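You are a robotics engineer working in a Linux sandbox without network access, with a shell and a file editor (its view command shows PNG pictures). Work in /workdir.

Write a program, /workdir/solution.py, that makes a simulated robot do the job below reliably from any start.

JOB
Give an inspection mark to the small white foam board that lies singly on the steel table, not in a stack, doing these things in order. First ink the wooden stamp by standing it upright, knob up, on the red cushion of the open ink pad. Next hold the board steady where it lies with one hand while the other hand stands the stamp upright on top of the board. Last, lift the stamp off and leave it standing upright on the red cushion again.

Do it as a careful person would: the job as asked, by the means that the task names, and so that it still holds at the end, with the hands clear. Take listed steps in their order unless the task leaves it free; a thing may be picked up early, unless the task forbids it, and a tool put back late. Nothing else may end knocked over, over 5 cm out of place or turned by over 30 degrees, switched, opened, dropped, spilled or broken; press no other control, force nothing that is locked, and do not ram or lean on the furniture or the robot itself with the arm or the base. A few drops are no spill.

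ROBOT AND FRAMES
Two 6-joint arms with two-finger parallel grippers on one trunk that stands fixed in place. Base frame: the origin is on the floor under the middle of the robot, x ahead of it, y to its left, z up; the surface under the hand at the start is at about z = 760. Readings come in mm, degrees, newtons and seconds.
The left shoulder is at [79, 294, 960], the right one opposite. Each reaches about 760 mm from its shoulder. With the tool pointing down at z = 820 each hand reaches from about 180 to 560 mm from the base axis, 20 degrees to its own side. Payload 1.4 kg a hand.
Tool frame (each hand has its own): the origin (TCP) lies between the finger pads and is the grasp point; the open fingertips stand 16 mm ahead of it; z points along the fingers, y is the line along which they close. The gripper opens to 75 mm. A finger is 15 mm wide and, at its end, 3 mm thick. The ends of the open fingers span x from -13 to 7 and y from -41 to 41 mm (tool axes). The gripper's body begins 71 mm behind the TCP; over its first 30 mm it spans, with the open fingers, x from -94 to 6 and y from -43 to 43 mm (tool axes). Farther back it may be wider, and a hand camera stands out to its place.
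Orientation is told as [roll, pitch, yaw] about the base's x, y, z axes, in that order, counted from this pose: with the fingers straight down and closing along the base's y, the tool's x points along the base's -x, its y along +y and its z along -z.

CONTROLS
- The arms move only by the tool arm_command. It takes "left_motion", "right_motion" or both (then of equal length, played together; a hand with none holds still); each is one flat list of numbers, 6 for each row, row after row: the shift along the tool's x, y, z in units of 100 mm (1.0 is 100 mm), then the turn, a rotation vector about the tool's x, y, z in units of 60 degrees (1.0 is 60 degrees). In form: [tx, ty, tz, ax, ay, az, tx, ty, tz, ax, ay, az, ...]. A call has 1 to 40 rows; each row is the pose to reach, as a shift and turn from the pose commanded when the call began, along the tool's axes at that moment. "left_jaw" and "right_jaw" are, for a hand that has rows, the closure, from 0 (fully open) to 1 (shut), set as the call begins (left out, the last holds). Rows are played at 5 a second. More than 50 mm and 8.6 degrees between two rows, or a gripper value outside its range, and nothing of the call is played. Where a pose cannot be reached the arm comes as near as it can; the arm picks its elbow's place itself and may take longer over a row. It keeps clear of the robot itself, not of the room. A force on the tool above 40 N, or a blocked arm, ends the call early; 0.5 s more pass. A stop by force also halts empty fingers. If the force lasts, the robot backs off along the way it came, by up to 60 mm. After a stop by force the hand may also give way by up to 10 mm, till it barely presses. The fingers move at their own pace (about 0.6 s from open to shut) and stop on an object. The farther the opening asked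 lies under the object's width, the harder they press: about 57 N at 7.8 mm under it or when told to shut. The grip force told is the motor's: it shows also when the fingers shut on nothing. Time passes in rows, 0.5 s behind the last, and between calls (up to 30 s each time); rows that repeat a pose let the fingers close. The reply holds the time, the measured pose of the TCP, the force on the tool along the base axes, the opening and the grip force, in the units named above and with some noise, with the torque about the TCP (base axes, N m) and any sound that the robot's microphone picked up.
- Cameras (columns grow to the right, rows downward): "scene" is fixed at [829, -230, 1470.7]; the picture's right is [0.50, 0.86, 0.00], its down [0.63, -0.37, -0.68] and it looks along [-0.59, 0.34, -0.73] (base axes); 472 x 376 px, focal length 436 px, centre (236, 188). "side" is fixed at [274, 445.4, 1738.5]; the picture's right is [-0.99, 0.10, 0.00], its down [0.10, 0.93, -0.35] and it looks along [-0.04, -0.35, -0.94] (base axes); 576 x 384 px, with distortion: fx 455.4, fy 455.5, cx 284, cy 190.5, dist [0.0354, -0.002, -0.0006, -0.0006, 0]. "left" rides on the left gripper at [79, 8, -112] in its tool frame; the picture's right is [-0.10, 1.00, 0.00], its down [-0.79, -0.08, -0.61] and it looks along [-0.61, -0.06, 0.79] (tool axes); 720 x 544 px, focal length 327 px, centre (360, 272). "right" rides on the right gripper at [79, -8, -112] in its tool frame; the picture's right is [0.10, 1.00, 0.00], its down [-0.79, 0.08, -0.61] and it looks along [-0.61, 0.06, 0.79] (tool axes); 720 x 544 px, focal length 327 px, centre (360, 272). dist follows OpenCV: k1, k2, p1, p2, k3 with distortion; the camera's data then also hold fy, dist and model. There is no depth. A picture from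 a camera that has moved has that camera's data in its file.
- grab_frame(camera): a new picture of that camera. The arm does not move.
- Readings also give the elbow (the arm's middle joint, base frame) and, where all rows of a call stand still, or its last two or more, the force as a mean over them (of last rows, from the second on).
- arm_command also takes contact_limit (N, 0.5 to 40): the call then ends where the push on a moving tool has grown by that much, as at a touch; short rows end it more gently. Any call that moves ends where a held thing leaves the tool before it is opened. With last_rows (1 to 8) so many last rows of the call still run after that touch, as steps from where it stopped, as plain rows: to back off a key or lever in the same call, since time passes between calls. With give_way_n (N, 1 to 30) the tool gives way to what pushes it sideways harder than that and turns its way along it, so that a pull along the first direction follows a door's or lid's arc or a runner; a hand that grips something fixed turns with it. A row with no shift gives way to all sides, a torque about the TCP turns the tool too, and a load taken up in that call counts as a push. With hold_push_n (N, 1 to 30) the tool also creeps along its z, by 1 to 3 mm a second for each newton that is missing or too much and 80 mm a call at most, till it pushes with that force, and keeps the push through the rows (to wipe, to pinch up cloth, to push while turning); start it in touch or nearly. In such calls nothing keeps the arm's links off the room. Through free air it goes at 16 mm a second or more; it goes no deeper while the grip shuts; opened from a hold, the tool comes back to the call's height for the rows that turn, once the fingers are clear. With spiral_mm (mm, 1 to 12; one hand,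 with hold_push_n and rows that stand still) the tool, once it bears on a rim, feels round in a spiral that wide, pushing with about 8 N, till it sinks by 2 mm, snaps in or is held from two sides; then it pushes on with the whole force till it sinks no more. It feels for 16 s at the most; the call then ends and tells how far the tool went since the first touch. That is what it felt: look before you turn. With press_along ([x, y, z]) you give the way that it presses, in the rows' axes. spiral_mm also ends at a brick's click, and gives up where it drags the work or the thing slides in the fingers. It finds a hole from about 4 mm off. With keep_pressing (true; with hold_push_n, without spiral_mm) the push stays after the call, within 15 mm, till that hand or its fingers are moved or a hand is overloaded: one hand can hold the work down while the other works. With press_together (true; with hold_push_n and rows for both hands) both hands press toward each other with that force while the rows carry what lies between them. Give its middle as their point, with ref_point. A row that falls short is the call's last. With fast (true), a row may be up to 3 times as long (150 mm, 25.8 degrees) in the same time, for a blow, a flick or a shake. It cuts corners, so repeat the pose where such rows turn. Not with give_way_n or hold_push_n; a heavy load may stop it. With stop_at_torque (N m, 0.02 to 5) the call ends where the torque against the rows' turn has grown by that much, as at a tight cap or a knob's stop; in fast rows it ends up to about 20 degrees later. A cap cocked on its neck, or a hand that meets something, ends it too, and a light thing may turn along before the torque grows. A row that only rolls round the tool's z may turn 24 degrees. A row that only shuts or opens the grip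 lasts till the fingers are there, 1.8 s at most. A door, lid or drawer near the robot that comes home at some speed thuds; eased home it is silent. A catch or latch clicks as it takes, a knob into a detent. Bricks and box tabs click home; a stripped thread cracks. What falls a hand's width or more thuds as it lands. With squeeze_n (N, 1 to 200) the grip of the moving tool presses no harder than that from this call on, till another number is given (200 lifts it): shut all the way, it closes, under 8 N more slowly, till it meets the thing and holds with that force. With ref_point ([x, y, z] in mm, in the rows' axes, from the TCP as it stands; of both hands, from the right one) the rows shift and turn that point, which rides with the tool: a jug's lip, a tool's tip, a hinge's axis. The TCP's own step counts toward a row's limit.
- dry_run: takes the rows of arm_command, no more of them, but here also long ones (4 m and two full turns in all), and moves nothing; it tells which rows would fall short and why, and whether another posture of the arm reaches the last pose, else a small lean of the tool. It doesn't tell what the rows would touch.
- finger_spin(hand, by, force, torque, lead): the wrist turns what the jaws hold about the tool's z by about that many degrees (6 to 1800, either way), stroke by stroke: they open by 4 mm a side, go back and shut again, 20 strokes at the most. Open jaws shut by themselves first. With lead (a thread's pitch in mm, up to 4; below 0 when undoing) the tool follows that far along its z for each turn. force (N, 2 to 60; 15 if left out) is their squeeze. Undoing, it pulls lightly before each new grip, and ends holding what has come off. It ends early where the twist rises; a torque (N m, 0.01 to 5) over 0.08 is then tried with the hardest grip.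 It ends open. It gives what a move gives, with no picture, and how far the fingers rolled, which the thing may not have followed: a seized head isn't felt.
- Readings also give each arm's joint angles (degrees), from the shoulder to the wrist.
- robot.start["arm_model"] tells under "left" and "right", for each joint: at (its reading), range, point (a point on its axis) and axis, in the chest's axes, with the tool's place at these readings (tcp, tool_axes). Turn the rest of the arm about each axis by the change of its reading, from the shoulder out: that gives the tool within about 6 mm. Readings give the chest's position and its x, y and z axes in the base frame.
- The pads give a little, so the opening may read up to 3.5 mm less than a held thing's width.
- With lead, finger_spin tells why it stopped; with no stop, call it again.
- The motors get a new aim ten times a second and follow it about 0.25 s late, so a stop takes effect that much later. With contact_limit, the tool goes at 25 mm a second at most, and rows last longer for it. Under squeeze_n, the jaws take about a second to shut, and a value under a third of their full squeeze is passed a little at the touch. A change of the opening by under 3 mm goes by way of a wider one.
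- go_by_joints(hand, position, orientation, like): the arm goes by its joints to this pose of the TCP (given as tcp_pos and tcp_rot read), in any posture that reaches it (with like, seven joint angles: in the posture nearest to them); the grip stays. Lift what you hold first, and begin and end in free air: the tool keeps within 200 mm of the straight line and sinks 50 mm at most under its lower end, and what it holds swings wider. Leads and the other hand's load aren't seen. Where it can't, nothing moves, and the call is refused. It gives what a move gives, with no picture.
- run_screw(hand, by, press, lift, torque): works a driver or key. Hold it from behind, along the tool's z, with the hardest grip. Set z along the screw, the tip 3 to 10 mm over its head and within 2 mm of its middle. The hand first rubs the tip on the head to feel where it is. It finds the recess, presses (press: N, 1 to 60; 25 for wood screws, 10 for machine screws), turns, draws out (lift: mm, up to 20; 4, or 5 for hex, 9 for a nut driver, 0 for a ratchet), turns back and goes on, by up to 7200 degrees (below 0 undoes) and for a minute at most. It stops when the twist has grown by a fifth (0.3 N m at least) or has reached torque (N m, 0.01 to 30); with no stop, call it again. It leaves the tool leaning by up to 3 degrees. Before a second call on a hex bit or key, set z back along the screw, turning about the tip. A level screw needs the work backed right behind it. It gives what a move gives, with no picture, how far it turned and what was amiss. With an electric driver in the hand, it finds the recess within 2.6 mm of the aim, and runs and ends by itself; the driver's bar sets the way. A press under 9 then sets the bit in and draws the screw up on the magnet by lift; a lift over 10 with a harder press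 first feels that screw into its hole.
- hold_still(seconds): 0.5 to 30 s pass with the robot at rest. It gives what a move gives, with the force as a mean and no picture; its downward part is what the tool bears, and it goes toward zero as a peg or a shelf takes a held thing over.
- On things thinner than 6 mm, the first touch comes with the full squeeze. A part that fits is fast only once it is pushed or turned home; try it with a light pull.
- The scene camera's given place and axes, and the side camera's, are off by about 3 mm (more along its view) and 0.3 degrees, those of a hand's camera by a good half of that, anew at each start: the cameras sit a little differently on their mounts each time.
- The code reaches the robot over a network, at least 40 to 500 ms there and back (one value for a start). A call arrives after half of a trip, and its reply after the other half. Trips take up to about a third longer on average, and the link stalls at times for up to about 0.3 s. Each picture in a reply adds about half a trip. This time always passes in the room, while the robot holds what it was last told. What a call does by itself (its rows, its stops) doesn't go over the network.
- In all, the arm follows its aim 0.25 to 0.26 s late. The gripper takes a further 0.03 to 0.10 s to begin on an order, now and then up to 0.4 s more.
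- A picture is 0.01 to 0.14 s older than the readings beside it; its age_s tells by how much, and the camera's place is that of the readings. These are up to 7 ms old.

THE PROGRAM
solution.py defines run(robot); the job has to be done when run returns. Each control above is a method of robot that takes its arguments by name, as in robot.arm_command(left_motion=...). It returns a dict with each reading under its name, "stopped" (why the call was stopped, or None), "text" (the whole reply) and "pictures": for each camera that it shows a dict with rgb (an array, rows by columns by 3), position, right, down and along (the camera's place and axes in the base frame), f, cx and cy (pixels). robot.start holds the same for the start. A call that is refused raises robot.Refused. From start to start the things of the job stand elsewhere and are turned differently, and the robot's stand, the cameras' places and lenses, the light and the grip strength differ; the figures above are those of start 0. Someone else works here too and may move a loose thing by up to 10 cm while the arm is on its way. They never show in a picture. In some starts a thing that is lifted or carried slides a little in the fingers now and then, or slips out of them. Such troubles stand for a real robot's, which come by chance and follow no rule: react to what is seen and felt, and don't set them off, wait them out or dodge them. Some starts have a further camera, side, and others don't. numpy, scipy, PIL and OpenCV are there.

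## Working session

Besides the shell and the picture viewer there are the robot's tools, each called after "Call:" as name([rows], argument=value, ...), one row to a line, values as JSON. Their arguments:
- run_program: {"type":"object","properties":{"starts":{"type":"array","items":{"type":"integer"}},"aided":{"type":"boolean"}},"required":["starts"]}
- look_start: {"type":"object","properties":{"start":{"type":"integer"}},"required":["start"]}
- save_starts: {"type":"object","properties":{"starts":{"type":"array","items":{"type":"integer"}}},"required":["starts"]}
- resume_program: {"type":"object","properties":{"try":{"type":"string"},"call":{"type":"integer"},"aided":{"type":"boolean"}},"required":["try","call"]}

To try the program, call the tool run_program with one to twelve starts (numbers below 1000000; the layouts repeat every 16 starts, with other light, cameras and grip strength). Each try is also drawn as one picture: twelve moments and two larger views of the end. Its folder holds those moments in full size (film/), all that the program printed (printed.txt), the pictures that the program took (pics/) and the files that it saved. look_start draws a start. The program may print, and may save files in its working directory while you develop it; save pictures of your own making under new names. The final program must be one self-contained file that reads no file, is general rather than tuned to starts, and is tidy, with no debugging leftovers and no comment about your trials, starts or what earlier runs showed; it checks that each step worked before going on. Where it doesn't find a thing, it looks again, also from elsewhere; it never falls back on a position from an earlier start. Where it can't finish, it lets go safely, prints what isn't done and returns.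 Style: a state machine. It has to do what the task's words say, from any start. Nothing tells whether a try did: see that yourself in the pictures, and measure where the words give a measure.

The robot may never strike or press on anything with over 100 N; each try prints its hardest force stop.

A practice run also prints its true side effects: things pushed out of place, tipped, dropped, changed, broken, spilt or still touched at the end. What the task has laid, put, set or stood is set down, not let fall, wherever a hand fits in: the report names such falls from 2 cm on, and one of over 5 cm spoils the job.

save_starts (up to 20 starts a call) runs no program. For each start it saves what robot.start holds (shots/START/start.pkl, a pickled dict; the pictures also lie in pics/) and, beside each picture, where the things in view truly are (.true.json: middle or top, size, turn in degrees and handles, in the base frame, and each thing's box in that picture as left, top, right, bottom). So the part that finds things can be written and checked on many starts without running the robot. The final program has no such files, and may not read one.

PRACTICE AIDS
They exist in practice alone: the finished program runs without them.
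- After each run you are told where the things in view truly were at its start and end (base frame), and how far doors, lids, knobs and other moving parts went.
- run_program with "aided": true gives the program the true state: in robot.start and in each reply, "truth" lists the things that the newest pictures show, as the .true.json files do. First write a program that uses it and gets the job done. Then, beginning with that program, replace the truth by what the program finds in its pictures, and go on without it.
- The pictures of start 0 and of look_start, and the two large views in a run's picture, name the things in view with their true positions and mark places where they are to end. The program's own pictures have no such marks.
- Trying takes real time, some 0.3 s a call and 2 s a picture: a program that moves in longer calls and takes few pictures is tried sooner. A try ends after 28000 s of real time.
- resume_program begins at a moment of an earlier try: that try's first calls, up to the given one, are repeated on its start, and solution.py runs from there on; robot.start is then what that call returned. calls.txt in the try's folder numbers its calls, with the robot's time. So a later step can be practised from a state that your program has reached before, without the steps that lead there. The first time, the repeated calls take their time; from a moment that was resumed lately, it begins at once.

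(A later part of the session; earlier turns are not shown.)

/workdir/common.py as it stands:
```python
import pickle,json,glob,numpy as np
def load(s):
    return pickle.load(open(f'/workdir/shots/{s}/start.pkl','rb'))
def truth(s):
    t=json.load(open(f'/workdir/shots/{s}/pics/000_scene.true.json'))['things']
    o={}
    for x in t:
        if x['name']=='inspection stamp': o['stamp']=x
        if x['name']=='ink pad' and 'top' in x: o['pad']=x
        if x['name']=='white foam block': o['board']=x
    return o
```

```bash
cd /workdir; cat > kin.py <<'E'
import numpy as np
from scipy.spatial.transform import Rotation as Ro
DOWN=np.diag([-1.,1.,-1.])
SIDE={'left':1,'right':-1}
def Rz(a):
    c,s=np.cos(np.radians(a)),np.sin(np.radians(a));return np.array([[c,-s,0],[s,c,0],[0,0,1.]])
def Ry(a):
    c,s=np.cos(np.radians(a)),np.sin(np.radians(a));return np.array([[c,0,s],[0,1.,0],[-s,0,c]])
def Rx(a):
    c,s=np.cos(np.radians(a)),np.sin(np.radians(a));return np.array([[1.,0,0],[0,c,-s],[0,s,c]])
def toolR(az,tilt): return Rz(az)@Ry(-tilt)@DOWN
def rpy2R(r): return Ro.from_euler('xyz',r,degrees=True).as_matrix()@DOWN
def R2rpy(R): return Ro.from_matrix(R@DOWN.T).as_euler('xyz',degrees=True)
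L1=264.;L2=np.hypot(245,60);B2=np.degrees(np.arctan2(60,245))
def ik(hand,p,R):
    s=SIDE[hand]
    W=p-166.3*R[:,2]-44*R[:,0]-np.array([60,300*s,960.])
    az=np.degrees(np.arctan2(W[1],W[0]))
    Q=Rz(-az)@R
    z=Q[:,2]
    yaw=np.degrees(np.arcsin(z[1]));pitch=np.degrees(np.arctan2(-z[2],z[0]))
    M=(Ry(pitch)@Rz(yaw)).T@Q
    roll=np.degrees(np.arctan2(M[2,1],M[1,1]))
    r=np.hypot(W[0],W[1])-20-74*np.cos(np.radians(pitch));h=W[2]+74*np.sin(np.radians(pitch))
    d=np.hypot(r,h)
    c=(L1**2+L2**2-d*d)/(2*L1*L2)
    if abs(c)>1: return None,d
    inner=np.degrees(np.arccos(c))
    a=np.degrees(np.arccos((L1**2+d*d-L2**2)/(2*L1*d)))
    q2=90-np.degrees(np.arctan2(h,r))-a
    q3=90+(90+B2-inner)
    q4=pitch-q2-(q3-90)
    return np.array([-s*az,q2,q3,q4,90+s*yaw,-s*roll]),d
E
python3 -c "
from common import *;from kin import *
np.set_printoptions(precision=1,suppress=True,linewidth=150)
for s in [0,1,4,5]:
  d=load(s)
  for h in SIDE:
    print(ik(h,np.array(d[h+'_tcp_pos']),rpy2R(d[h+'_tcp_rot'])),d[h+'_joint angles'])
for tilt in [0,10,20,30,40,50,60]:
  for z in [800,820,860,900]:
    rs=[r for r in range(100,800,2) if ik('left',np.array([60+r,300,z]),toolR(0,tilt))[1]<500]
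    print(tilt,z,rs[-1],ik('left',np.array([60+rs[-1],300,z]),toolR(0,tilt))[0])
for s in range(16):
  t=truth(s)
  print(s,[[int(np.hypot(p[0]-60,p[1]-y)) for y in (300,-300)] for p in (t['stamp']['centre'],t['pad']['top'],t['board']['centre'])])
"
```

```text
(array([16.6, 14. , 94. , 71.9, 89.6, 16.5]), np.float64(394.9439582534329)) [16.6, 14.0, 0.0, 94.0, 71.9, 89.6, 16.6]
(array([44.2, 17.1, 90. , 72.8, 90.1, 44. ]), np.float64(406.3084753010421)) [44.2, 17.0, 0.0, 90.0, 72.7, 90.1, 44.0]
(array([13.5,  9.7, 91.5, 78.9, 90.4, 13.5]), np.float64(402.11081068610696)) [13.5, 9.6, 0.0, 91.5, 78.8, 90.4, 13.5]
(array([-22.9,   6.8, 102.8,  70.6,  90.7, -22.7]), np.float64(368.0621399376675)) [-22.8, 6.9, 0.0, 102.9, 70.6, 90.7, -22.6]
(array([19.8, 18.6, 87.9, 73.3, 89.4, 19.6]), np.float64(411.9714241596784)) [19.8, 18.6, 0.0, 87.8, 73.4, 89.4, 19.7]
(array([-34.9,  24.1,  80.2,  75.1,  90.6, -34.7]), np.float64(431.8008120892441)) [-34.9, 24.1, 0.0, 80.2, 75.1, 90.6, -34.6]
(array([27. ,  9.3, 87.2, 83.6, 89.6, 26.9]), np.float64(413.8287251902734)) [27.0, 9.2, 0.0, 87.2, 83.6, 89.6, 26.9]
(array([42.1, 13.1, 83.1, 82.7, 90.2, 41.9]), np.float64(424.67318977472)) [42.1, 13.2, 0.0, 83.0, 82.7, 90.2, 41.9]
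0 800 468 [-0.  66.  43.9 70.1 90.  -0. ]
0 820 464 [-0.  63.5 44.2 72.3 90.  -0. ]
0 860 454 [-0.  58.8 44.2 77.  90.  -0. ]
0 900 442 [-0.  54.6 42.9 82.5 90.  -0. ]
10 800 510 [-0.  65.7 43.7 60.7 90.  -0. ]
10 820 506 [-0.  63.3 43.8 63.  90.  -0. ]
10 860 496 [-0.  58.7 43.5 67.8 90.  -0. ]
10 900 482 [-0.  53.8 43.6 72.7 90.  -0. ]
20 800 554 [-0.  66.5 42.8 50.7 90.  -0. ]
20 820 550 [-0.  64.  43.1 52.9 90.  -0. ]
20 860 540 [-0.  59.3 43.1 57.6 90.  -0. ]
20 900 526 [-0.  54.3 43.4 62.3 90.  -0. ]
30 800 596 [-0.  67.4 43.5 39.1 90.  -0. ]
30 820 592 [-0.  64.7 44.2 41.1 90.  -0. ]
30 860 584 [-0.  60.5 43.3 46.2 90.  -0. ]
30 900 572 [-0.  55.9 42.8 51.3 90.  -0. ]
40 800 638 [-0.  69.9 42.6 27.5 90.  -0. ]
40 820 634 [-0.  66.9 43.9 29.2 90.  -0. ]
40 860 626 [-0.  62.1 44.3 33.7 90.  -0. ]
40 900 616 [-0.  57.7 43.4 38.8 90.  -0. ]
50 800 674 [-0.  72.3 43.5 14.3 90.  -0. ]
50 820 672 [-0.  69.8 43.9 16.4 90.  -0. ]
50 860 666 [-0.  64.9 44.3 20.8 90.  -0. ]
50 900 658 [-0.  60.6 43.5 25.9 90.  -0. ]
60 800 706 [-0.  76.1 42.7  1.2 90.  -0. ]
60 820 704 [-0.  73.1 44.1  2.8 90.  -0. ]
60 860 702 [-0.  68.9 43.2  7.9 90.  -0. ]
60 900 696 [-0.  64.4 42.9 12.7 90.  -0. ]
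0 [[367, 314], [251, 694], [525, 451]]
1 [[549, 437], [318, 707], [517, 608]]
2 [[536, 376], [402, 650], [523, 543]]
3 [[381, 429], [259, 530], [585, 572]]
4 [[594, 357], [365, 592], [611, 626]]
5 [[453, 354], [224, 615], [545, 482]]
6 [[493, 283], [238, 584], [405, 417]]
7 [[383, 329], [328, 621], [388, 476]]
8 [[473, 353], [295, 605], [475, 507]]
9 [[459, 283], [374, 422], [582, 544]]
10 [[627, 255], [406, 474], [568, 619]]
11 [[593, 398], [333, 643], [459, 479]]
12 [[499, 278], [299, 636], [524, 457]]
13 [[459, 439], [367, 613], [576, 572]]
14 [[605, 339], [220, 549], [621, 509]]
15 [[569, 318], [362, 655], [613, 467]]
```

```bash
cd /workdir; cat > explib.py <<'E'
import pickle,time
class Rob:
    def __init__(s,robot):
        s.r=robot;s.last=robot.start;s.log=[('start',{},s.strip(robot.start))]
        s.cmd={h:s.pose(h) for h in SIDE}
    def strip(s,r):
        r=dict(r)
        if 'pictures' in r: r['pictures']={c:{k:v for k,v in p.items() if k!='rgb'} for c,p in r['pictures'].items()}
        return r
    def call(s,name,**k):
        r=getattr(s.r,name)(**k)
        s.log.append((name,k,s.strip(r)))
        if 'left_tcp_pos' in r: s.last=r
        return r
    def pose(s,h): return np.array(s.last[h+'_tcp_pos']),rpy2R(s.last[h+'_tcp_rot'])
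    def rows(s,h,p,R,step=30,turn=6,extra=0):
        p0,R0=s.cmd[h]
        d=R0.T@(np.array(p,float)-p0);v=Ro.from_matrix(R0.T@R).as_rotvec(degrees=True)
        n=int(max(1,np.ceil(np.linalg.norm(d)/step),np.ceil(np.linalg.norm(v)/turn)))
        return [float(x) for i in range(1,n+1+extra) for x in np.r_[d/100,v/60]*min(1,i/n)]
    def go(s,h,p,R,step=30,extra=0,tag='',**k):
        r=s.call('arm_command',**{h+'_motion':s.rows(h,p,R,step,extra=extra)},**k)
        s.cmd[h]=(np.array(p,float),R)
        s.show(h,tag)
        return r
    def show(s,h,tag=''):
        p,R=s.cmd[h];r=s.last
        q,Q=s.pose(h)
        print(len(s.log)-1,tag,h,'t',r['time'],'cmd',p.round(1),'err',(q-p).round(1),'rot',Ro.from_matrix(Q@R.T).as_rotvec(degrees=True).round(1),'F',r[h+'_ft_force'],'w',r[h+'_grip_width'],r[h+'_finger_force'],r['stopped'],list(r.get('pictures',[])))
    def save(s): pickle.dump(s.log,open('log.pkl','wb'))
def things(r):
    o={}
    t=r['truth'];t=t['things'] if isinstance(t,dict) else t
    for x in t:
        if x['name']=='inspection stamp': o['stamp']=x
        if x['name']=='ink pad' and 'top' in x: o['pad']=x
        if x['name']=='white foam block': o['board']=x
    return o
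E
cat > e1.py <<'E'
def run(robot):
    b=Rob(robot)
    try:
        T=things(robot.start);print(T)
        r=b.call('dry_run',right_motion=b.rows('right',[900,-100,900],toolR(0,0),step=100));print({k:v for k,v in r.items() if k!='pictures'})
        r=b.call('hold_still',seconds=0.5);print(r['text'],list(r))
        r=b.go('left',[330,330,980],toolR(0,0));print(r['text'],list(r))
        sp=np.array(T['stamp']['centre']);az=np.degrees(np.arctan2(sp[1]+300,sp[0]-60))
        R=toolR(az,20);k=np.array([sp[0],sp[1],825.])
        b.go('right',k+[0,0,120],R)
        b.call('hold_still',seconds=1);b.show('right')
        for dz in (80,50,45,40,45,50,55):
            b.go('right',k+[0,0,dz],R)
        r=b.call('grab_frame',camera='right');print(r['text'],list(r))
        r=b.call('go_by_joints',hand='right',position=list(k+[0,0,70]),orientation=list(R2rpy(R)));b.cmd['right']=(k+[0,0,70],R);b.show('right');print(r['text'])
        b.go('right',k+[0,0,70],R)
    finally: b.save()
E
cat kin.py explib.py e1.py > solution.py
```

```text
(no output)
```

Call:
run_program(starts=[2], aided=true)

```text
start 2: the program ran to its end; ended at 14 s after 15 calls; force stops 0; side effects: none; picture: runs/003_start2/film.png
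truly, at the start (base frame, mm): inspection stamp middle [392.0, -122.0, 798.0], turned 90.0 degrees; ink pad top [454.0, 217.0, 774.0], turned -5.0 degrees; white foam block middle [501.0, 18.0, 777.0], turned 95.0 degrees; ink pad middle [457.0, 253.0, 768.0], turned -5.0 degrees; count key middle [539.0, -208.0, 797.0], slid to -0.0 (shut 0.0, open 5.0); zero key middle [539.0, -247.0, 797.0], slid to -0.0 (shut 0.0, open 5.0); tally counter middle [555.0, -225.0, 783.0], turned -90.0 degrees
truly, at the end (base frame, mm): inspection stamp middle [392.0, -122.0, 798.0], turned 90.0 degrees; ink pad top [454.0, 217.0, 774.0], turned -5.0 degrees; white foam block middle [501.0, 18.0, 777.0], turned 95.0 degrees; count key middle [539.0, -208.0, 797.0], slid to -0.0 (shut 0.0, open 5.0); zero key middle [539.0, -247.0, 797.0], slid to -0.0 (shut 0.0, open 5.0); tally counter middle [555.0, -225.0, 783.0], turned -90.0 degrees; ink pad middle [457.0, 253.0, 768.0], turned -5.0 degrees; second hooked bottom flap middle [580.0, 456.0, 773.0], turned to 2.5 degrees (shut 90.0, open 0.0); second hooked bottom flap middle [593.0, 458.0, 789.0], turned to 3.7 degrees (shut 90.0, open 0.0); second hooked bottom flap middle [591.0, 460.0, 786.0], turned to 3.5 degrees (shut 90.0, open 0.0); second hooked bottom flap middle [582.0, 458.0, 770.0], turned to 2.2 degrees (shut 90.0, open 0.0); second hooked bottom flap middle [590.0, 462.0, 783.0], turned to 2.7 degrees (shut 90.0, open 0.0); second hooked bottom flap middle [589.0, 463.0, 779.0], turned to 2.5 degrees (shut 90.0, open 0.0); bottom tongue flap middle [589.0, 480.0, 791.0], turned to -3.5 degrees (shut 90.0, open 0.0); bottom tongue flap middle [578.0, 478.0, 775.0], turned to -2.6 degrees (shut 90.0, open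 0.0); bottom tongue flap middle [587.0, 481.0, 788.0], turned to -3.8 degrees (shut 90.0, open 0.0)
truly, parts that move: count key slides from 0 (shut) to 5 (open) mm: -0 at the start, -0 to -0 on the way, -0 at the end; zero key slides from 0 (shut) to 5 (open) mm: -0 at the start, -0 to -0 on the way, -0 at the end; second hooked bottom flap turns from 90 (shut) to 0 (open) degrees: 2.5 at the start, 2.5 to 2.5 on the way, 2.5 at the end; second hooked bottom flap turns from 90 (shut) to 0 (open) degrees: 3.7 at the start, 3.7 to 3.7 on the way, 3.7 at the end; second hooked bottom flap turns from 90 (shut) to 0 (open) degrees: 3.5 at the start, 3.5 to 3.5 on the way, 3.5 at the end; second hooked bottom flap turns from 90 (shut) to 0 (open) degrees: 2.2 at the start, 2.2 to 2.2 on the way, 2.2 at the end; second hooked bottom flap turns from 90 (shut) to 0 (open) degrees: 2.7 at the start, 2.7 to 2.7 on the way, 2.7 at the end; second hooked bottom flap turns from 90 (shut) to 0 (open) degrees: 2.5 at the start, 2.5 to 2.5 on the way, 2.5 at the end
, [0.0, 0.0, 1.0]] ['stopped', 'text', 'time', 'left_tcp_pos', 'left_tcp_rot', 'left_ft_force', 'left_wrist_torque', 'left_grip_width', 'left_finger_force', 'left_joint angles', 'left_elbow', 'right_tcp_pos', 'right_tcp_rot', 'right_ft_force', 'right_wrist_torque', 'right_grip_width', 'right_finger_force', 'right_joint angles', 'right_elbow', "left joints allow a turn about the tool's z of", 'chest position', 'chest axes', 'truth', 'pictures']
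4  right t 4.9 cmd [ 392. -122.  945.] err [-0.7  0.8 -1.2] rot [-0.8  0.6 -0.1] F [-0.5, 0.5, -0.4] w 75.1 0.0 None []
5  right t 6.5 cmd [ 392. -122.  945.] err [-0.6  0.7 -1.2] rot [-0.8  0.6 -0.1] F [3.4, 2.4, 0.1] w 75.1 0.1 None []
6  right t 7.4 cmd [ 392. -122.  905.] err [0.8 0.  6. ] rot [-0.  -0.6 -0.2] F [0.8, 0.3, 2.9] w 75.1 0.0 None []
7  right t 8.2 cmd [ 392. -122.  875.] err [1.4 0.8 5.2] rot [-0.1 -0.4 -0.2] F [1.2, 0.8, 2.9] w 75.1 0.0 None []
8  right t 9.0 cmd [ 392. -122.  870.] err [1.5 0.8 5.8] rot [-0.1 -0.5 -0.2] F [0.8, 0.5, 1.8] w 75.1 0.0 None []
9  right t 9.7 cmd [ 392. -122.  865.] err [1.  0.8 4.8] rot [-0.1 -0.4 -0.2] F [-1.1, 0.5, 2.1] w 75.1 0.1 None []
10  right t 10.5 cmd [ 392. -122.  870.] err [-0.2 -0.1 -0.1] rot [-0.2 -0.1 -0.2] F [-0.9, -0.8, -0.4] w 75.1 0.1 None []
11  right t 11.3 cmd [ 392. -122.  875.] err [-2.4 -1.3 -4.4] rot [-0.6  0.5 -0.2] F [-1.5, -0.4, -1.5] w 75.1 0.0 None []
12  right t 12.0 cmd [ 392. -122.  880.] err [-1.5 -0.8 -5.1] rot [-0.6  0.6 -0.2] F [2.2, 2.0, -0.3] w 75.1 0.0 None []
taken ['stopped', 'text', 'taken', 'truth', 'pictures']
14  right t 12.9 cmd [ 392. -122.  895.] err [-1.9 -1.2 -6.3] rot [-0.7  0.7 -0.2] F [-1.5, -0.5, -3.3] w 75.1 0.1 None []
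time: 12.9
left_tcp_pos: [327.2, 327.9, 981.4]
left_tcp_rot: [0.0, -0.4, 0.3]
left_ft_force: [-2.3, 0.0, -1.2]
left_wrist_torque: [-0.02, -0.05, 0.03]
left_grip_width: 75.0
left_finger_force: 0.0
left_joint angles: [-5.2, 8.3, 0.0, 95.3, 75.9, 90.0, -4.9]
left_elbow: [115.4, 304.9, 1220.5]
right_tcp_pos: [390.1, -123.2, 888.7]
right_tcp_rot: [-0.3, -19.1, 28.1]
right_ft_force: [-1.5, -0.5, -3.3]
right_wrist_torque: [0.01, -0.07, -0.04]
right_grip_width: 75.1
right_finger_force: 0.1
right_joint angles: [28.3, 17.3, 0.0, 105.3, 38.2, 90.4, 0.2]
right_elbow: [147.9, -253.8, 1210.9]
chest position: [-0.1, 0.2, 960.0]
chest axes: [[1.0, 0.0, 0.0], [0.0, 1.0, 0.0], [0.0, 0.0, 1.0]]
15  right t 13.7 cmd [ 392. -122.  895.] err [-2.  -1.  -6.3] rot [-0.7  0.7 -0.2] F [-0.4, 1.0, -1.9] w 75.1 0.1 None []
```

```bash
cd /workdir; ls -R runs/003_start2; cut -c1-900 runs/003_start2/printed.txt | head -60; cat runs/003_start2/calls.txt | cut -c1-200
```

```text
runs/003_start2:
calls.txt
film
film.png
log.pkl
pics
printed.txt
solution.py

runs/003_start2/film:
00_0s.png
01_0s.png
02_6s.png
03_6s.png
04_6s.png
05_6s.png
06_12s.png
07_12s.png
08_12s.png
09_12s.png
10_14s.png
11_14s.png

runs/003_start2/pics:
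000_left.json
000_left.png
000_right.json
000_right.png
000_scene.json
000_scene.png
000_side.json
000_side.png
015_right.json
015_right.png
{'stamp': {'name': 'inspection stamp', 'centre': [392.0, -122.0, 798.0], 'size': [58.0, 32.0, 77.0], 'yaw': 90.0, 'tilt': 0, 'foot_top_z': [760.0, 837.0]}, 'pad': {'name': 'ink pad', 'top': [454.0, 217.0, 774.0], 'size': [96.0, 58.0], 'yaw': -5.0}, 'board': {'name': 'white foam block', 'centre': [501.0, 18.0, 777.0], 'size': [153.0, 105.0, 34.0], 'yaw': 95.0, 'tilt': 0, 'foot_top_z': [760.0, 794.0]}}
{'stopped': None, 'text': 'right hand would fall short: row 2, 3, 4, 5, 6 (row 2: joint 4 at its end (1 is at the shoulder); short by 87.0 mm and 0.0 degrees; no clear posture reaches the last pose from here)', 'right hand would fall short': 'row 2, 3, 4, 5, 6 (row 2: joint 4 at its end (1 is at the shoulder); short by 87.0 mm and 0.0 degrees; no clear posture reaches the last pose from here)', 'truth': [{'name': 'inspection stamp', 'centre': [392.0, -122.0, 798.0], 'size': [58.0, 32.0, 77.0], 'yaw': 90.0, 'tilt': 0, 'foot_top_z': [760.0, 837.0]}, {'name': 'ink pad', 'top': [454.0, 217.0, 774.0], 'size': [96.0, 58.0], 'yaw': -5.0}, {'name': 'white foam block', 'centre': [501.0, 18.0, 777.0], 'size': [153.0, 105.0, 34.0], 'yaw': 95.0, 'tilt': 0, 'foot_top_z': [760.0, 794.0]}, {'name': 'ink pad', 'centre': [457.0, 253.0, 768.0], 'size': [110.0, 144.0, 16.0], 'yaw': -5.0, 'tilt': 0, 'foot_t
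time: 1.2
left_tcp_pos: [302.1, 141.5, 957.5]
left_tcp_rot: [-0.4, 0.2, 0.1]
left_ft_force: [0.4, 0.6, 0.2]
left_mean force: [-0.18, 0.05, 0.26]
left_wrist_torque: [-0.01, 0.02, -0.02]
left_grip_width: 75.0
left_finger_force: 0.0
left_joint angles: [28.7, 12.2, 0.0, 96.3, 71.5, 89.5, 28.8]
left_elbow: [124.6, 263.0, 1217.7]
right_tcp_pos: [323.9, -77.0, 957.9]
right_tcp_rot: [0.6, 0.0, 0.1]
right_ft_force: [0.4, 0.5, -0.9]
right_mean force: [-0.34, -0.08, -0.21]
right_wrist_torque: [0.0, 0.01, -0.01]
right_grip_width: 75.1
right_finger_force: 0.1
right_joint angles: [35.7, 23.8, 0.0, 80.7, 75.1, 89.5, 35.6]
right_elbow: [163.7, -224.5, 1202.5]
chest position: [-0.1, 0.2, 960.0]
chest axes: [[1.0, 0.0, 0.0], [0.0, 1.0, 0.0], [0.0, 0.0, 1.0]] ['stopped', 'text', 'time', 'left_tcp_pos', 'left_tcp_rot', 'left_ft_force', 'left_mean force', 'left_wrist_torque', 'left_grip_width', 'left_finger_force', 'left_joint angles', 'left_elbow', 'right_tcp_pos', 'right_tcp_rot', 'right_ft_force', 'right_mean force', 'right_wrist_torque', 'right_grip_width', 'right_finger_force', 'right_joint angles', 'right_elbow', 'chest position', 'chest axes', 'truth', 'pictures']
3  left t 3.1 cmd [330. 330. 980.] err [-3.2 -2.3  1.3] rot [ 0.  -0.4  0.3] F [-3.4, -2.1, -3.2] w 75.0 0.2 None []
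time: 3.1
left_tcp_pos: [326.8, 327.7, 981.3]
left_tcp_rot: [0.0, -0.4, 0.3]
left_ft_force: [-3.4, -2.1, -3.2]
left_wrist_torque: [0.04, -0.02, 0.04]
left_grip_width: 75.0
left_finger_force: 0.2
left_joint angles: [-5.2, 8.3, 0.0, 95.4, 75.9, 89.9, -4.9]
left_elbow: [115.4, 304.9, 1220.5]
right_tcp_pos: [323.9, -76.9, 957.9]
right_tcp_rot: [0.6, 0.0, 0.1]
right_ft_force: [-0.3, -0.3, 0.2]
right_wrist_torque: [0.02, 0.01, 0.0]
right_grip_width: 75.1
right_finger_force: 0.1
right_joint angles: [35.7, 23.8, 0.0, 80.7, 75.1, 89.5, 35.6]
right_elbow: [163.7, -224.5, 1202.5]
left joints allow a turn about the tool's z of: [120.0, -130.0]
chest position: [-0.1, 0.2, 960.0]
chest axes: [[1.0, 0.0, 0.0], [0.0, 1.0, 0.0], [0.0, 0.0, 1.0]] ['stopped', 'text', 'time', 'left_tcp_pos', 'left_tcp_rot', 'left_ft_force', 'left_wrist_torque', 'left_grip_width', 'left_finger_force', 'left_joint angles', 'left_elbow', 'right_tcp_pos', 'right_tcp_rot', 'right_ft_force', 'right_wrist_torque', 'right_grip_width', 'right_finger_force', 'right_joint angles', 'right_elbow', "left joints allow a turn about the tool's z of", 'chest position', 'chest axes', 'truth', 'pictures']
4  right t 4.9 cmd [ 392. -122.  945.] err [-0.7  0.8 -1.2] rot [-0.8  0.6 -0.1] F [-0.5, 0.5, -0.4] w 75.1 0.0 None []
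5  right t 6.5 cmd [ 392. -122.  945.] err [-0.6  0.7 -1.2] rot [-0.8  0.6 -0.1] F [3.4, 2.4, 0.1] w 75.1 0.1 None []
6  right t 7.4 cmd [ 392. -122.  905.] err [0.8 0.  6. ] rot [-0.  -0.6 -0.2] F [0.8, 0.3, 2.9] w 75.1 0.0 None []
7  right t 8.2 cmd [ 392. -122.  875.] err [1.4 0.8 5.2] rot [-0.1 -0.4 -0.2] F [1.2, 0.8, 2.9] w 75.1 0.0 None []
8  right t 9.0 cmd [ 392. -122.  870.] err [1.5 0.8 5.8] rot [-0.1 -0.5 -0.2] F [0.8, 0.5, 1.8] w 75.1 0.0 None []
9  right t 9.7 cmd [ 392. -122.  865.] err [1.  0.8 4.8] rot [-0.1 -0.4 -0.2] F [-1.1, 0.5, 2.1] w 75.1 0.1 None []
10  right t 10.5 cmd [ 392. -122.  870.] err [-0.2 -0.1 -0.1] rot [-0.2 -0.1 -0.2] F [-0.9, -0.8, -0.4] w 75.1 0.1 None []
11  right t 11.3 cmd [ 392. -122.  875.] err [-2.4 -1.3 -4.4] rot [-0.6  0.5 -0.2] F [-1.5, -0.4, -1.5] w 75.1 0.0 None []
12  right t 12.0 cmd [ 392. -122.  880.] err [-1.5 -0.8 -5.1] rot [-0.6  0.6 -0.2] F [2.2, 2.0, -0.3] w 75.1 0.0 None []
taken ['stopped', 'text', 'taken', 'truth', 'pictures']
14  right t 12.9 cmd [ 392. -122.  895.] err [-1.9 -1.2 -6.3] rot [-0.7  0.7 -0.2] F [-1.5, -0.5, -3.3] w 75.1 0.1 None []
time: 12.9
left_tcp_pos: [327.2, 327.9, 981.4]
left_tcp_rot: [0.0, -0.4, 0.3]
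left_ft_force: [-2.3, 0.0, -1.2]
left_wrist_torque: [-0.02, -0.05, 0.03]
1 0.1 s dry_run
2 1.2 s hold_still
3 3.1 s arm_command
4 4.9 s arm_command
5 6.5 s hold_still
6 7.4 s arm_command
7 8.2 s arm_command
8 9.0 s arm_command
9 9.7 s arm_command
10 10.5 s arm_command
11 11.3 s arm_command
12 12.0 s arm_command
13 12.1 s grab_frame
14 12.9 s go_by_joints
15 13.7 s arm_command
```

View /workdir/runs/003_start2/film.png

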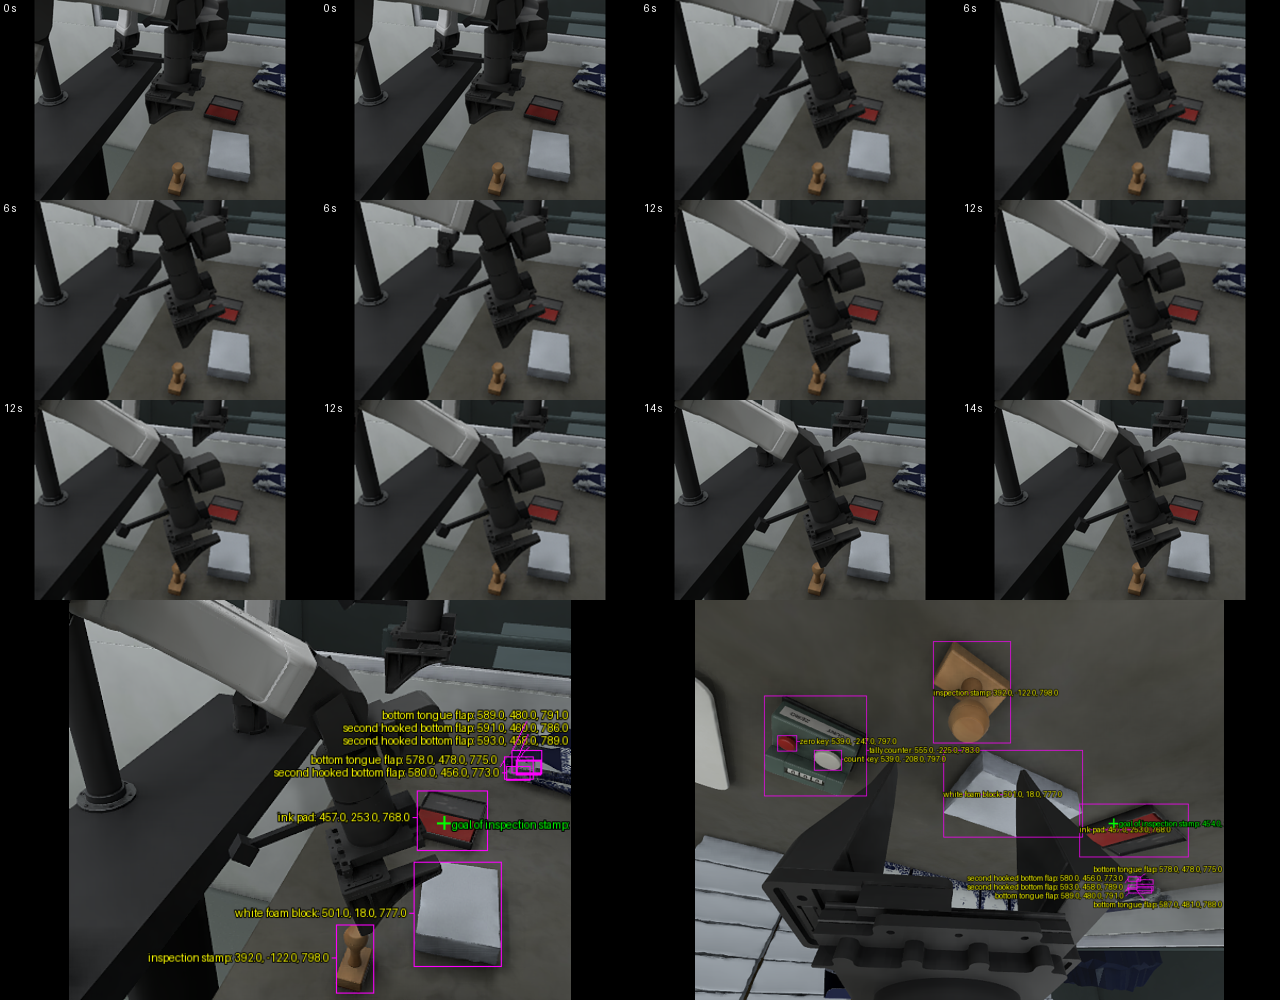

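```bash
cd /workdir; cat >> explib.py <<'E'
def settle(b,h,p,R,n=3,tag=''):
    for i in range(n):
        q,Q=b.pose(h);c,C=b.cmd[h]
        if i==0: b.go(h,p,R,tag=tag)
        else:
            if np.linalg.norm(q-p)<1.2: break
            b.go(h,c+(p-q),R@Q.T@C,tag=tag)
def snap(b,cam,tag=''):
    r=b.call('grab_frame',camera=cam)
    b.shots=getattr(b,'shots',[]);b.shots.append(dict(tag=tag,cam=cam,pic=r['pictures'][cam],read=b.strip(b.last),truth=things(r) if 'truth' in r else None))
    if 'truth' in r: print('  snap',cam,tag,{k:(v.get('centre',v.get('top')),v['yaw'],v.get('tilt')) for k,v in things(r).items()})
    return r
def saveall(b):
    b.save();pickle.dump(getattr(b,'shots',[]),open('shots.pkl','wb'))
E
cat > e2.py <<'E'
def run(robot):
    b=Rob(robot)
    try:
        T=things(robot.start)
        b.go('left',[330,380,980],toolR(0,0))
        sp=np.array(T['stamp']['centre']);az=np.degrees(np.arctan2(sp[1]+300,sp[0]-60))
        k=np.array([sp[0],sp[1],825.])
        b.go('right',k+[0,0,120],toolR(az,20));snap(b,'right','hi')
        for da,t,dz in [(0,0,60),(40,20,50),(40,40,50),(0,45,50),(-40,35,50),(-40,10,50),(0,25,50)]:
            b.go('right',k+[0,0,dz],toolR(az+da,t));snap(b,'right',f'{da} {t} {dz}')
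        R=toolR(az,25)
        settle(b,'right',k,R);snap(b,'right','pre');snap(b,'scene','pre')
        b.go('right',*b.cmd['right'],extra=7,right_jaw=1.0,squeeze_n=20,tag='close');snap(b,'right','closed')
        c,C=b.cmd['right']
        b.go('right',c+[0,0,35],C,tag='lift');snap(b,'right','lift');snap(b,'scene','lift')
        for dz in (20,10,5,0,-5,-10,-15,-20,-25):
            b.go('right',c+[0,0,dz],C,extra=3,tag=f'down {dz}');print('   mean',b.last.get('right_mean force'),b.last['right_tcp_pos'])
        snap(b,'right','pressed')
        b.go('right',c+[0,0,3],C,extra=2)
        b.go('right',*b.cmd['right'],extra=4,right_jaw=0.0,tag='open');snap(b,'right','open')
        b.go('right',c+[0,0,100],C);snap(b,'right','end')
        b.go('right',[330,-380,980],toolR(0,0))
        pp=np.array(T['pad']['top']);az=np.degrees(np.arctan2(pp[1]-300,pp[0]-60))
        for da,t,dz in [(0,10,150),(0,30,90),(40,30,90),(-40,30,90)]:
            b.go('left',pp+[0,0,dz],toolR(az+da,t));snap(b,'left',f'pad {da} {t} {dz}')
        pp=np.array(T['board']['centre']);az=np.degrees(np.arctan2(pp[1]-300,pp[0]-60))
        for da,t,dz in [(0,35,150),(0,35,100)]:
            b.go('left',pp+[0,0,dz],toolR(az+da,t));snap(b,'left',f'board {da} {t} {dz}')
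        snap(b,'scene');snap(b,'side')
    finally: saveall(b)
E
cat kin.py explib.py e2.py > solution.py; python3 -c "
from common import *
import collections
c=collections.Counter()
for s in range(36):
    d=load(s)
    for k,p in d['pictures'].items(): c[(k,p['rgb'].shape,p.get('model'),p['f'] if k in('left','right') else 0)]+=1
print(c)
"
```

```text
Counter({('scene', (376, 472, 3), None, 0): 36, ('right', (544, 720, 3), None, 327.4): 36, ('left', (544, 720, 3), None, 327.4): 36, ('side', (384, 576, 3), 'radial', 0): 36})
```

Call:
run_program(starts=[2,8], aided=true)

```text
start 2: the program ran to its end; ended at 59 s after 57 calls; force stops 0; side effects: none; picture: runs/004_start2/film.png
truly, at the start (base frame, mm): inspection stamp middle [392.0, -122.0, 798.0], turned 90.0 degrees; ink pad top [454.0, 217.0, 774.0], turned -5.0 degrees; white foam block middle [501.0, 18.0, 777.0], turned 95.0 degrees; ink pad middle [457.0, 253.0, 768.0], turned -5.0 degrees; count key middle [539.0, -208.0, 797.0], slid to -0.0 (shut 0.0, open 5.0); zero key middle [539.0, -247.0, 797.0], slid to -0.0 (shut 0.0, open 5.0); tally counter middle [555.0, -225.0, 783.0], turned -90.0 degrees
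truly, at the end (base frame, mm): inspection stamp middle [381.0, -128.0, 798.0], turned 90.0 degrees; ink pad top [454.0, 217.0, 774.0], turned -5.0 degrees; white foam block middle [501.0, 18.0, 777.0], turned 95.0 degrees; count key middle [539.0, -208.0, 797.0], slid to -0.0 (shut 0.0, open 5.0); ink pad middle [457.0, 253.0, 768.0], turned -5.0 degrees; tally counter middle [555.0, -225.0, 783.0], turned -90.0 degrees; zero key middle [539.0, -247.0, 797.0], slid to -0.0 (shut 0.0, open 5.0); check scale tare button middle [546.0, -460.0, 779.0], slid to -0.0 (shut 0.0, open 2.0); gold label sticker middle [545.0, -545.0, 760.0], turned -90.0 degrees; gold label sticker middle [545.0, -585.0, 760.0], turned -90.0 degrees; check scale middle [635.0, -410.0, 769.0], turned -93.0 degrees; sticker backing card middle [585.0, -565.0, 760.0], turned -90.0 degrees; gold label sticker middle [585.0, -585.0, 760.0], turned -90.0 degrees; tuck flap middle [912.0, -15.0, 871.0], turned to 58.0 degrees (shut 90.0, open 0.0); tuck flap middle [912.0, 103.0, 871.0], turned to 58.0 degrees (shut 90.0, open 0.0); front wall middle [916.0, -15.0, 818.0], turned to 90.0 degrees (shut 0.0, open 90.0)
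truly, parts that move: count key slides from 0 (shut) to 5 (open) mm: -0 at the start, -0 to -0 on the way, -0 at the end; zero key slides from 0 (shut) to 5 (open) mm: -0 at the start, -0 to -0 on the way, -0 at the end; second hooked bottom flap turns from 90 (shut) to 0 (open) degrees: 2.5 at the start, 2.5 to 2.5 on the way, 2.5 at the end; second hooked bottom flap turns from 90 (shut) to 0 (open) degrees: 3.7 at the start, 3.7 to 3.7 on the way, 3.7 at the end; second hooked bottom flap turns from 90 (shut) to 0 (open) degrees: 3.5 at the start, 3.5 to 3.5 on the way, 3.5 at the end; bottom tongue flap turns from 90 (shut) to 0 (open) degrees: -3.5 at the start, -3.5 to -3.5 on the way, -3.5 at the end; bottom tongue flap turns from 90 (shut) to 0 (open) degrees: -2.6 at the start, -2.6 to -2.6 on the way, -2.6 at the end; bottom tongue flap turns from 90 (shut) to 0 (open) degrees: -3.8 at the start, -3.8 to -3.8 on the way, -3.8 at the end
] w 74.8 0.0 None []
  snap right open {'stamp': ([381.0, -128.0, 798.0], 90.0, 0), 'pad': ([454.0, 217.0, 774.0], -5.0, None), 'board': ([501.0, 18.0, 777.0], 95.0, 0)}
41  right t 43.1 cmd [ 387.5 -121.9  922.4] err [-0.5 -3.4 -8.2] rot [-0.5  0.4 -0.2] F [1.3, -0.6, -3.6] w 74.8 0.0 None []
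  snap right end {'stamp': ([381.0, -128.0, 798.0], 90.0, 0), 'pad': ([454.0, 217.0, 774.0], -5.0, None), 'board': ([501.0, 18.0, 777.0], 95.0, 0)}
43  right t 45.8 cmd [ 330. -380.  980.] err [-3.3  3.4 -0.6] rot [ 0.1 -0.4 -0.1] F [-0.8, 1.5, -0.3] w 74.8 0.0 None []
44  left t 48.0 cmd [454. 217. 924.] err [-3.7  2.9  0.6] rot [-0.2  0.2 -0. ] F [-9.4, 2.5, -1.9] w 75.0 0.0 None []
  snap left pad 0 10 150 {'stamp': ([381.0, -128.0, 798.0], 90.0, 0), 'pad': ([454.0, 217.0, 774.0], -5.0, None), 'board': ([501.0, 18.0, 777.0], 95.0, 0)}
46  left t 49.4 cmd [454. 217. 864.] err [-0.4  1.  -2.8] rot [ 0.2  0.7 -0.1] F [6.8, -1.2, 0.2] w 75.0 0.1 None []
  snap left pad 0 30 90 {'stamp': ([381.0, -128.0, 798.0], 90.0, 0), 'pad': ([454.0, 217.0, 774.0], -5.0, None), 'board': ([501.0, 18.0, 777.0], 95.0, 0)}
48  left t 51.5 cmd [454. 217. 864.] err [-0.8  0.6  0.9] rot [-0.2 -0.1 -0.2] F [-5.0, 2.3, -0.9] w 75.0 0.0 None []
  snap left pad 40 30 90 {'stamp': ([381.0, -128.0, 798.0], 90.0, 0), 'pad': ([454.0, 217.0, 774.0], -5.0, None), 'board': ([501.0, 18.0, 777.0], 95.0, 0)}
50  left t 55.0 cmd [454. 217. 864.] err [-0.8  0.1  1.2] rot [ 0.4 -0.1  0.3] F [-4.7, -0.8, -0.4] w 75.0 0.0 None []
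  snap left pad -40 30 90 {'stamp': ([381.0, -128.0, 798.0], 90.0, 0), 'pad': ([454.0, 217.0, 774.0], -5.0, None), 'board': ([501.0, 18.0, 777.0], 95.0, 0)}
52  left t 57.2 cmd [501.  18. 927.] err [-0.7  0.8  1.4] rot [-0.4 -0.3 -0.3] F [-8.4, 5.4, -1.6] w 75.0 0.1 None []
  snap left board 0 35 150 {'stamp': ([381.0, -128.0, 798.0], 90.0, 0), 'pad': ([454.0, 217.0, 774.0], -5.0, None), 'board': ([501.0, 18.0, 777.0], 95.0, 0)}
54  left t 58.3 cmd [501.  18. 877.] err [ 1.5 -0.1  5.5] rot [-0.5 -0.3 -0.4] F [0.1, 0.2, 1.7] w 75.0 0.2 None []
  snap left board 0 35 100 {'stamp': ([381.0, -128.0, 798.0], 90.0, 0), 'pad': ([454.0, 217.0, 774.0], -5.0, None), 'board': ([501.0, 18.0, 777.0], 95.0, 0)}
  snap scene  {'stamp': ([381.0, -128.0, 798.0], 90.0, 0), 'pad': ([454.0, 217.0, 774.0], -5.0, None), 'board': ([501.0, 18.0, 777.0], 95.0, 0)}
  snap side  {'stamp': ([381.0, -128.0, 798.0], 90.0, 0), 'pad': ([454.0, 217.0, 774.0], -5.0, None), 'board': ([501.0, 18.0, 777.0], 95.0, 0)}

start 8: the program ran to its end; ended at 88 s after 57 calls; force stops 0; side effects: none; picture: runs/004_start8/film.png
truly, at the start (base frame, mm): inspection stamp middle [339.0, -83.0, 798.0], turned -145.0 degrees; ink pad top [348.0, 233.0, 774.0], turned 155.0 degrees; white foam block middle [449.0, 26.0, 777.0], turned 171.0 degrees; ink pad middle [333.0, 200.0, 768.0], turned 155.0 degrees; second hooked bottom flap middle [530.0, 406.0, 773.0], turned to 2.5 degrees (shut 90.0, open 0.0); second hooked bottom flap middle [543.0, 408.0, 789.0], turned to 3.7 degrees (shut 90.0, open 0.0); second hooked bottom flap middle [541.0, 410.0, 786.0], turned to 3.5 degrees (shut 90.0, open 0.0); second hooked bottom flap middle [532.0, 408.0, 770.0], turned to 2.2 degrees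 (shut 90.0, open 0.0); second hooked bottom flap middle [540.0, 412.0, 783.0], turned to 2.7 degrees (shut 90.0, open 0.0); second hooked bottom flap middle [539.0, 413.0, 779.0], turned to 2.5 degrees (shut 90.0, open 0.0); second hooked bottom flap middle [534.0, 410.0, 767.0], turned to 2.0 degrees (shut 90.0, open 0.0); second hooked bottom flap middle [559.0, 407.0, 791.0], turned to 2.5 degrees (shut 90.0, open 0.0); second hooked bottom flap middle [538.0, 415.0, 776.0], turned to 2.3 degrees (shut 90.0, open 0.0); bottom tongue flap middle [539.0, 430.0, 791.0], turned to -3.5 degrees (shut 90.0, open 0.0); bottom tongue flap middle [528.0, 428.0, 775.0], turned to -2.6 degrees (shut 90.0, open 0.0); bottom tongue flap middle [537.0, 431.0, 788.0], turned to -3.8 degrees (shut 90.0, open 0.0)
truly, at the end (base frame, mm): inspection stamp middle [339.0, -84.0, 798.0], turned -146.0 degrees; ink pad top [348.0, 233.0, 774.0], turned 155.0 degrees; white foam block middle [449.0, 26.0, 777.0], turned 171.0 degrees; ink pad middle [333.0, 200.0, 768.0], turned 155.0 degrees; zero key middle [489.0, -297.0, 797.0], slid to -0.0 (shut 0.0, open 5.0); count key middle [489.0, -258.0, 797.0], slid to -0.0 (shut 0.0, open 5.0); tally counter middle [505.0, -275.0, 783.0], turned -90.0 degrees; check scale tare button middle [496.0, -511.0, 779.0], slid to -0.0 (shut 0.0, open 2.0); check scale middle [585.0, -460.0, 769.0], turned -93.0 degrees; gold label sticker middle [495.0, -595.0, 760.0], turned -90.0 degrees; gold label sticker middle [535.0, -595.0, 760.0], turned -90.0 degrees; gold label sticker middle [495.0, -635.0, 760.0], turned -90.0 degrees; sticker backing card middle [535.0, -615.0, 760.0], turned -90.0 degrees; gold label sticker middle [575.0,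 -595.0, 760.0], turned -90.0 degrees; gold label sticker middle [535.0, -635.0, 760.0], turned -90.0 degrees; second hooked bottom flap middle [530.0, 406.0, 773.0], turned to 2.5 degrees (shut 90.0, open 0.0)
truly, parts that move: second hooked bottom flap turns from 90 (shut) to 0 (open) degrees: 2.5 at the start, 2.5 to 2.5 on the way, 2.5 at the end; second hooked bottom flap turns from 90 (shut) to 0 (open) degrees: 3.7 at the start, 3.7 to 3.7 on the way, 3.7 at the end; second hooked bottom flap turns from 90 (shut) to 0 (open) degrees: 3.5 at the start, 3.5 to 3.5 on the way, 3.5 at the end; second hooked bottom flap turns from 90 (shut) to 0 (open) degrees: 2.2 at the start, 2.2 to 2.2 on the way, 2.2 at the end; second hooked bottom flap turns from 90 (shut) to 0 (open) degrees: 2.7 at the start, 2.7 to 2.7 on the way, 2.7 at the end; second hooked bottom flap turns from 90 (shut) to 0 (open) degrees: 2.5 at the start, 2.5 to 2.5 on the way, 2.5 at the end; second hooked bottom flap turns from 90 (shut) to 0 (open) degrees: 2 at the start, 2 to 2 on the way, 2 at the end; second hooked bottom flap turns from 90 (shut) to 0 (open) degrees: 2.5 at the start, 2.5 to 2.5 on the way, 2.5 at the end
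p right open {'stamp': ([339.0, -84.0, 798.0], -146.0, 0), 'pad': ([348.0, 233.0, 774.0], 155.0, None), 'board': ([449.0, 26.0, 777.0], 171.0, 0)}
41  right t 64.2 cmd [337.3 -84.1 921.8] err [-3.7 -1.3 -5.6] rot [-0.3  0.9  0.2] F [-1.4, -1.2, -3.2] w 74.4 0.0 None []
  snap right end {'stamp': ([339.0, -84.0, 798.0], -146.0, 0), 'pad': ([348.0, 233.0, 774.0], 155.0, None), 'board': ([449.0, 26.0, 777.0], 171.0, 0)}
43  right t 68.1 cmd [ 330. -380.  980.] err [-1.6  1.2  0.2] rot [ 0.3 -0.3 -0.2] F [-4.8, 1.8, -2.6] w 74.4 0.0 None []
44  left t 70.4 cmd [348. 233. 924.] err [ 0.4  1.9 -0.1] rot [-0.2 -0.2 -0. ] F [0.7, 0.9, 0.9] w 74.9 0.1 None []
  snap left pad 0 10 150 {'stamp': ([339.0, -84.0, 798.0], -146.0, 0), 'pad': ([348.0, 233.0, 774.0], 155.0, None), 'board': ([449.0, 26.0, 777.0], 171.0, 0)}
46  left t 72.9 cmd [348. 233. 864.] err [ 0.7  1.6 -1.9] rot [-0.1  0.4  0.1] F [3.3, -0.9, 0.3] w 74.9 0.1 None []
  snap left pad 0 30 90 {'stamp': ([339.0, -84.0, 798.0], -146.0, 0), 'pad': ([348.0, 233.0, 774.0], 155.0, None), 'board': ([449.0, 26.0, 777.0], 171.0, 0)}
48  left t 76.0 cmd [348. 233. 864.] err [-1.3  0.7  0. ] rot [-0.3 -0.4 -0.2] F [-3.1, 1.3, -0.4] w 74.9 0.1 None []
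  snap left pad 40 30 90 {'stamp': ([339.0, -84.0, 798.0], -146.0, 0), 'pad': ([348.0, 233.0, 774.0], 155.0, None), 'board': ([449.0, 26.0, 777.0], 171.0, 0)}
50  left t 80.5 cmd [348. 233. 864.] err [ 0.   1.  -0.4] rot [ 0.3 -0.3  0.4] F [-3.6, -0.3, -0.4] w 74.9 0.0 None []
  snap left pad -40 30 90 {'stamp': ([339.0, -84.0, 798.0], -146.0, 0), 'pad': ([348.0, 233.0, 774.0], 155.0, None), 'board': ([449.0, 26.0, 777.0], 171.0, 0)}
52  left t 83.8 cmd [449.  26. 927.] err [-0.1  1.4  3.4] rot [-0.5 -0.4 -0.3] F [-6.1, 5.3, 0.0] w 74.9 0.1 None []
  snap left board 0 35 150 {'stamp': ([339.0, -84.0, 798.0], -146.0, 0), 'pad': ([348.0, 233.0, 774.0], 155.0, None), 'board': ([449.0, 26.0, 777.0], 171.0, 0)}
54  left t 85.9 cmd [449.  26. 877.] err [ 1.1 -1.1  6.5] rot [-0.6 -0.4 -0.3] F [-0.5, 0.6, 2.5] w 74.9 0.0 None []
  snap left board 0 35 100 {'stamp': ([339.0, -84.0, 798.0], -146.0, 0), 'pad': ([348.0, 233.0, 774.0], 155.0, None), 'board': ([449.0, 26.0, 777.0], 171.0, 0)}
  snap scene  {'stamp': ([339.0, -84.0, 798.0], -146.0, 0), 'pad': ([348.0, 233.0, 774.0], 155.0, None), 'board': ([449.0, 26.0, 777.0], 171.0, 0)}
  snap side  {'stamp': ([339.0, -84.0, 798.0], -146.0, 0), 'pad': ([348.0, 233.0, 774.0], 155.0, None), 'board': ([449.0, 26.0, 777.0], 171.0, 0)}
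```

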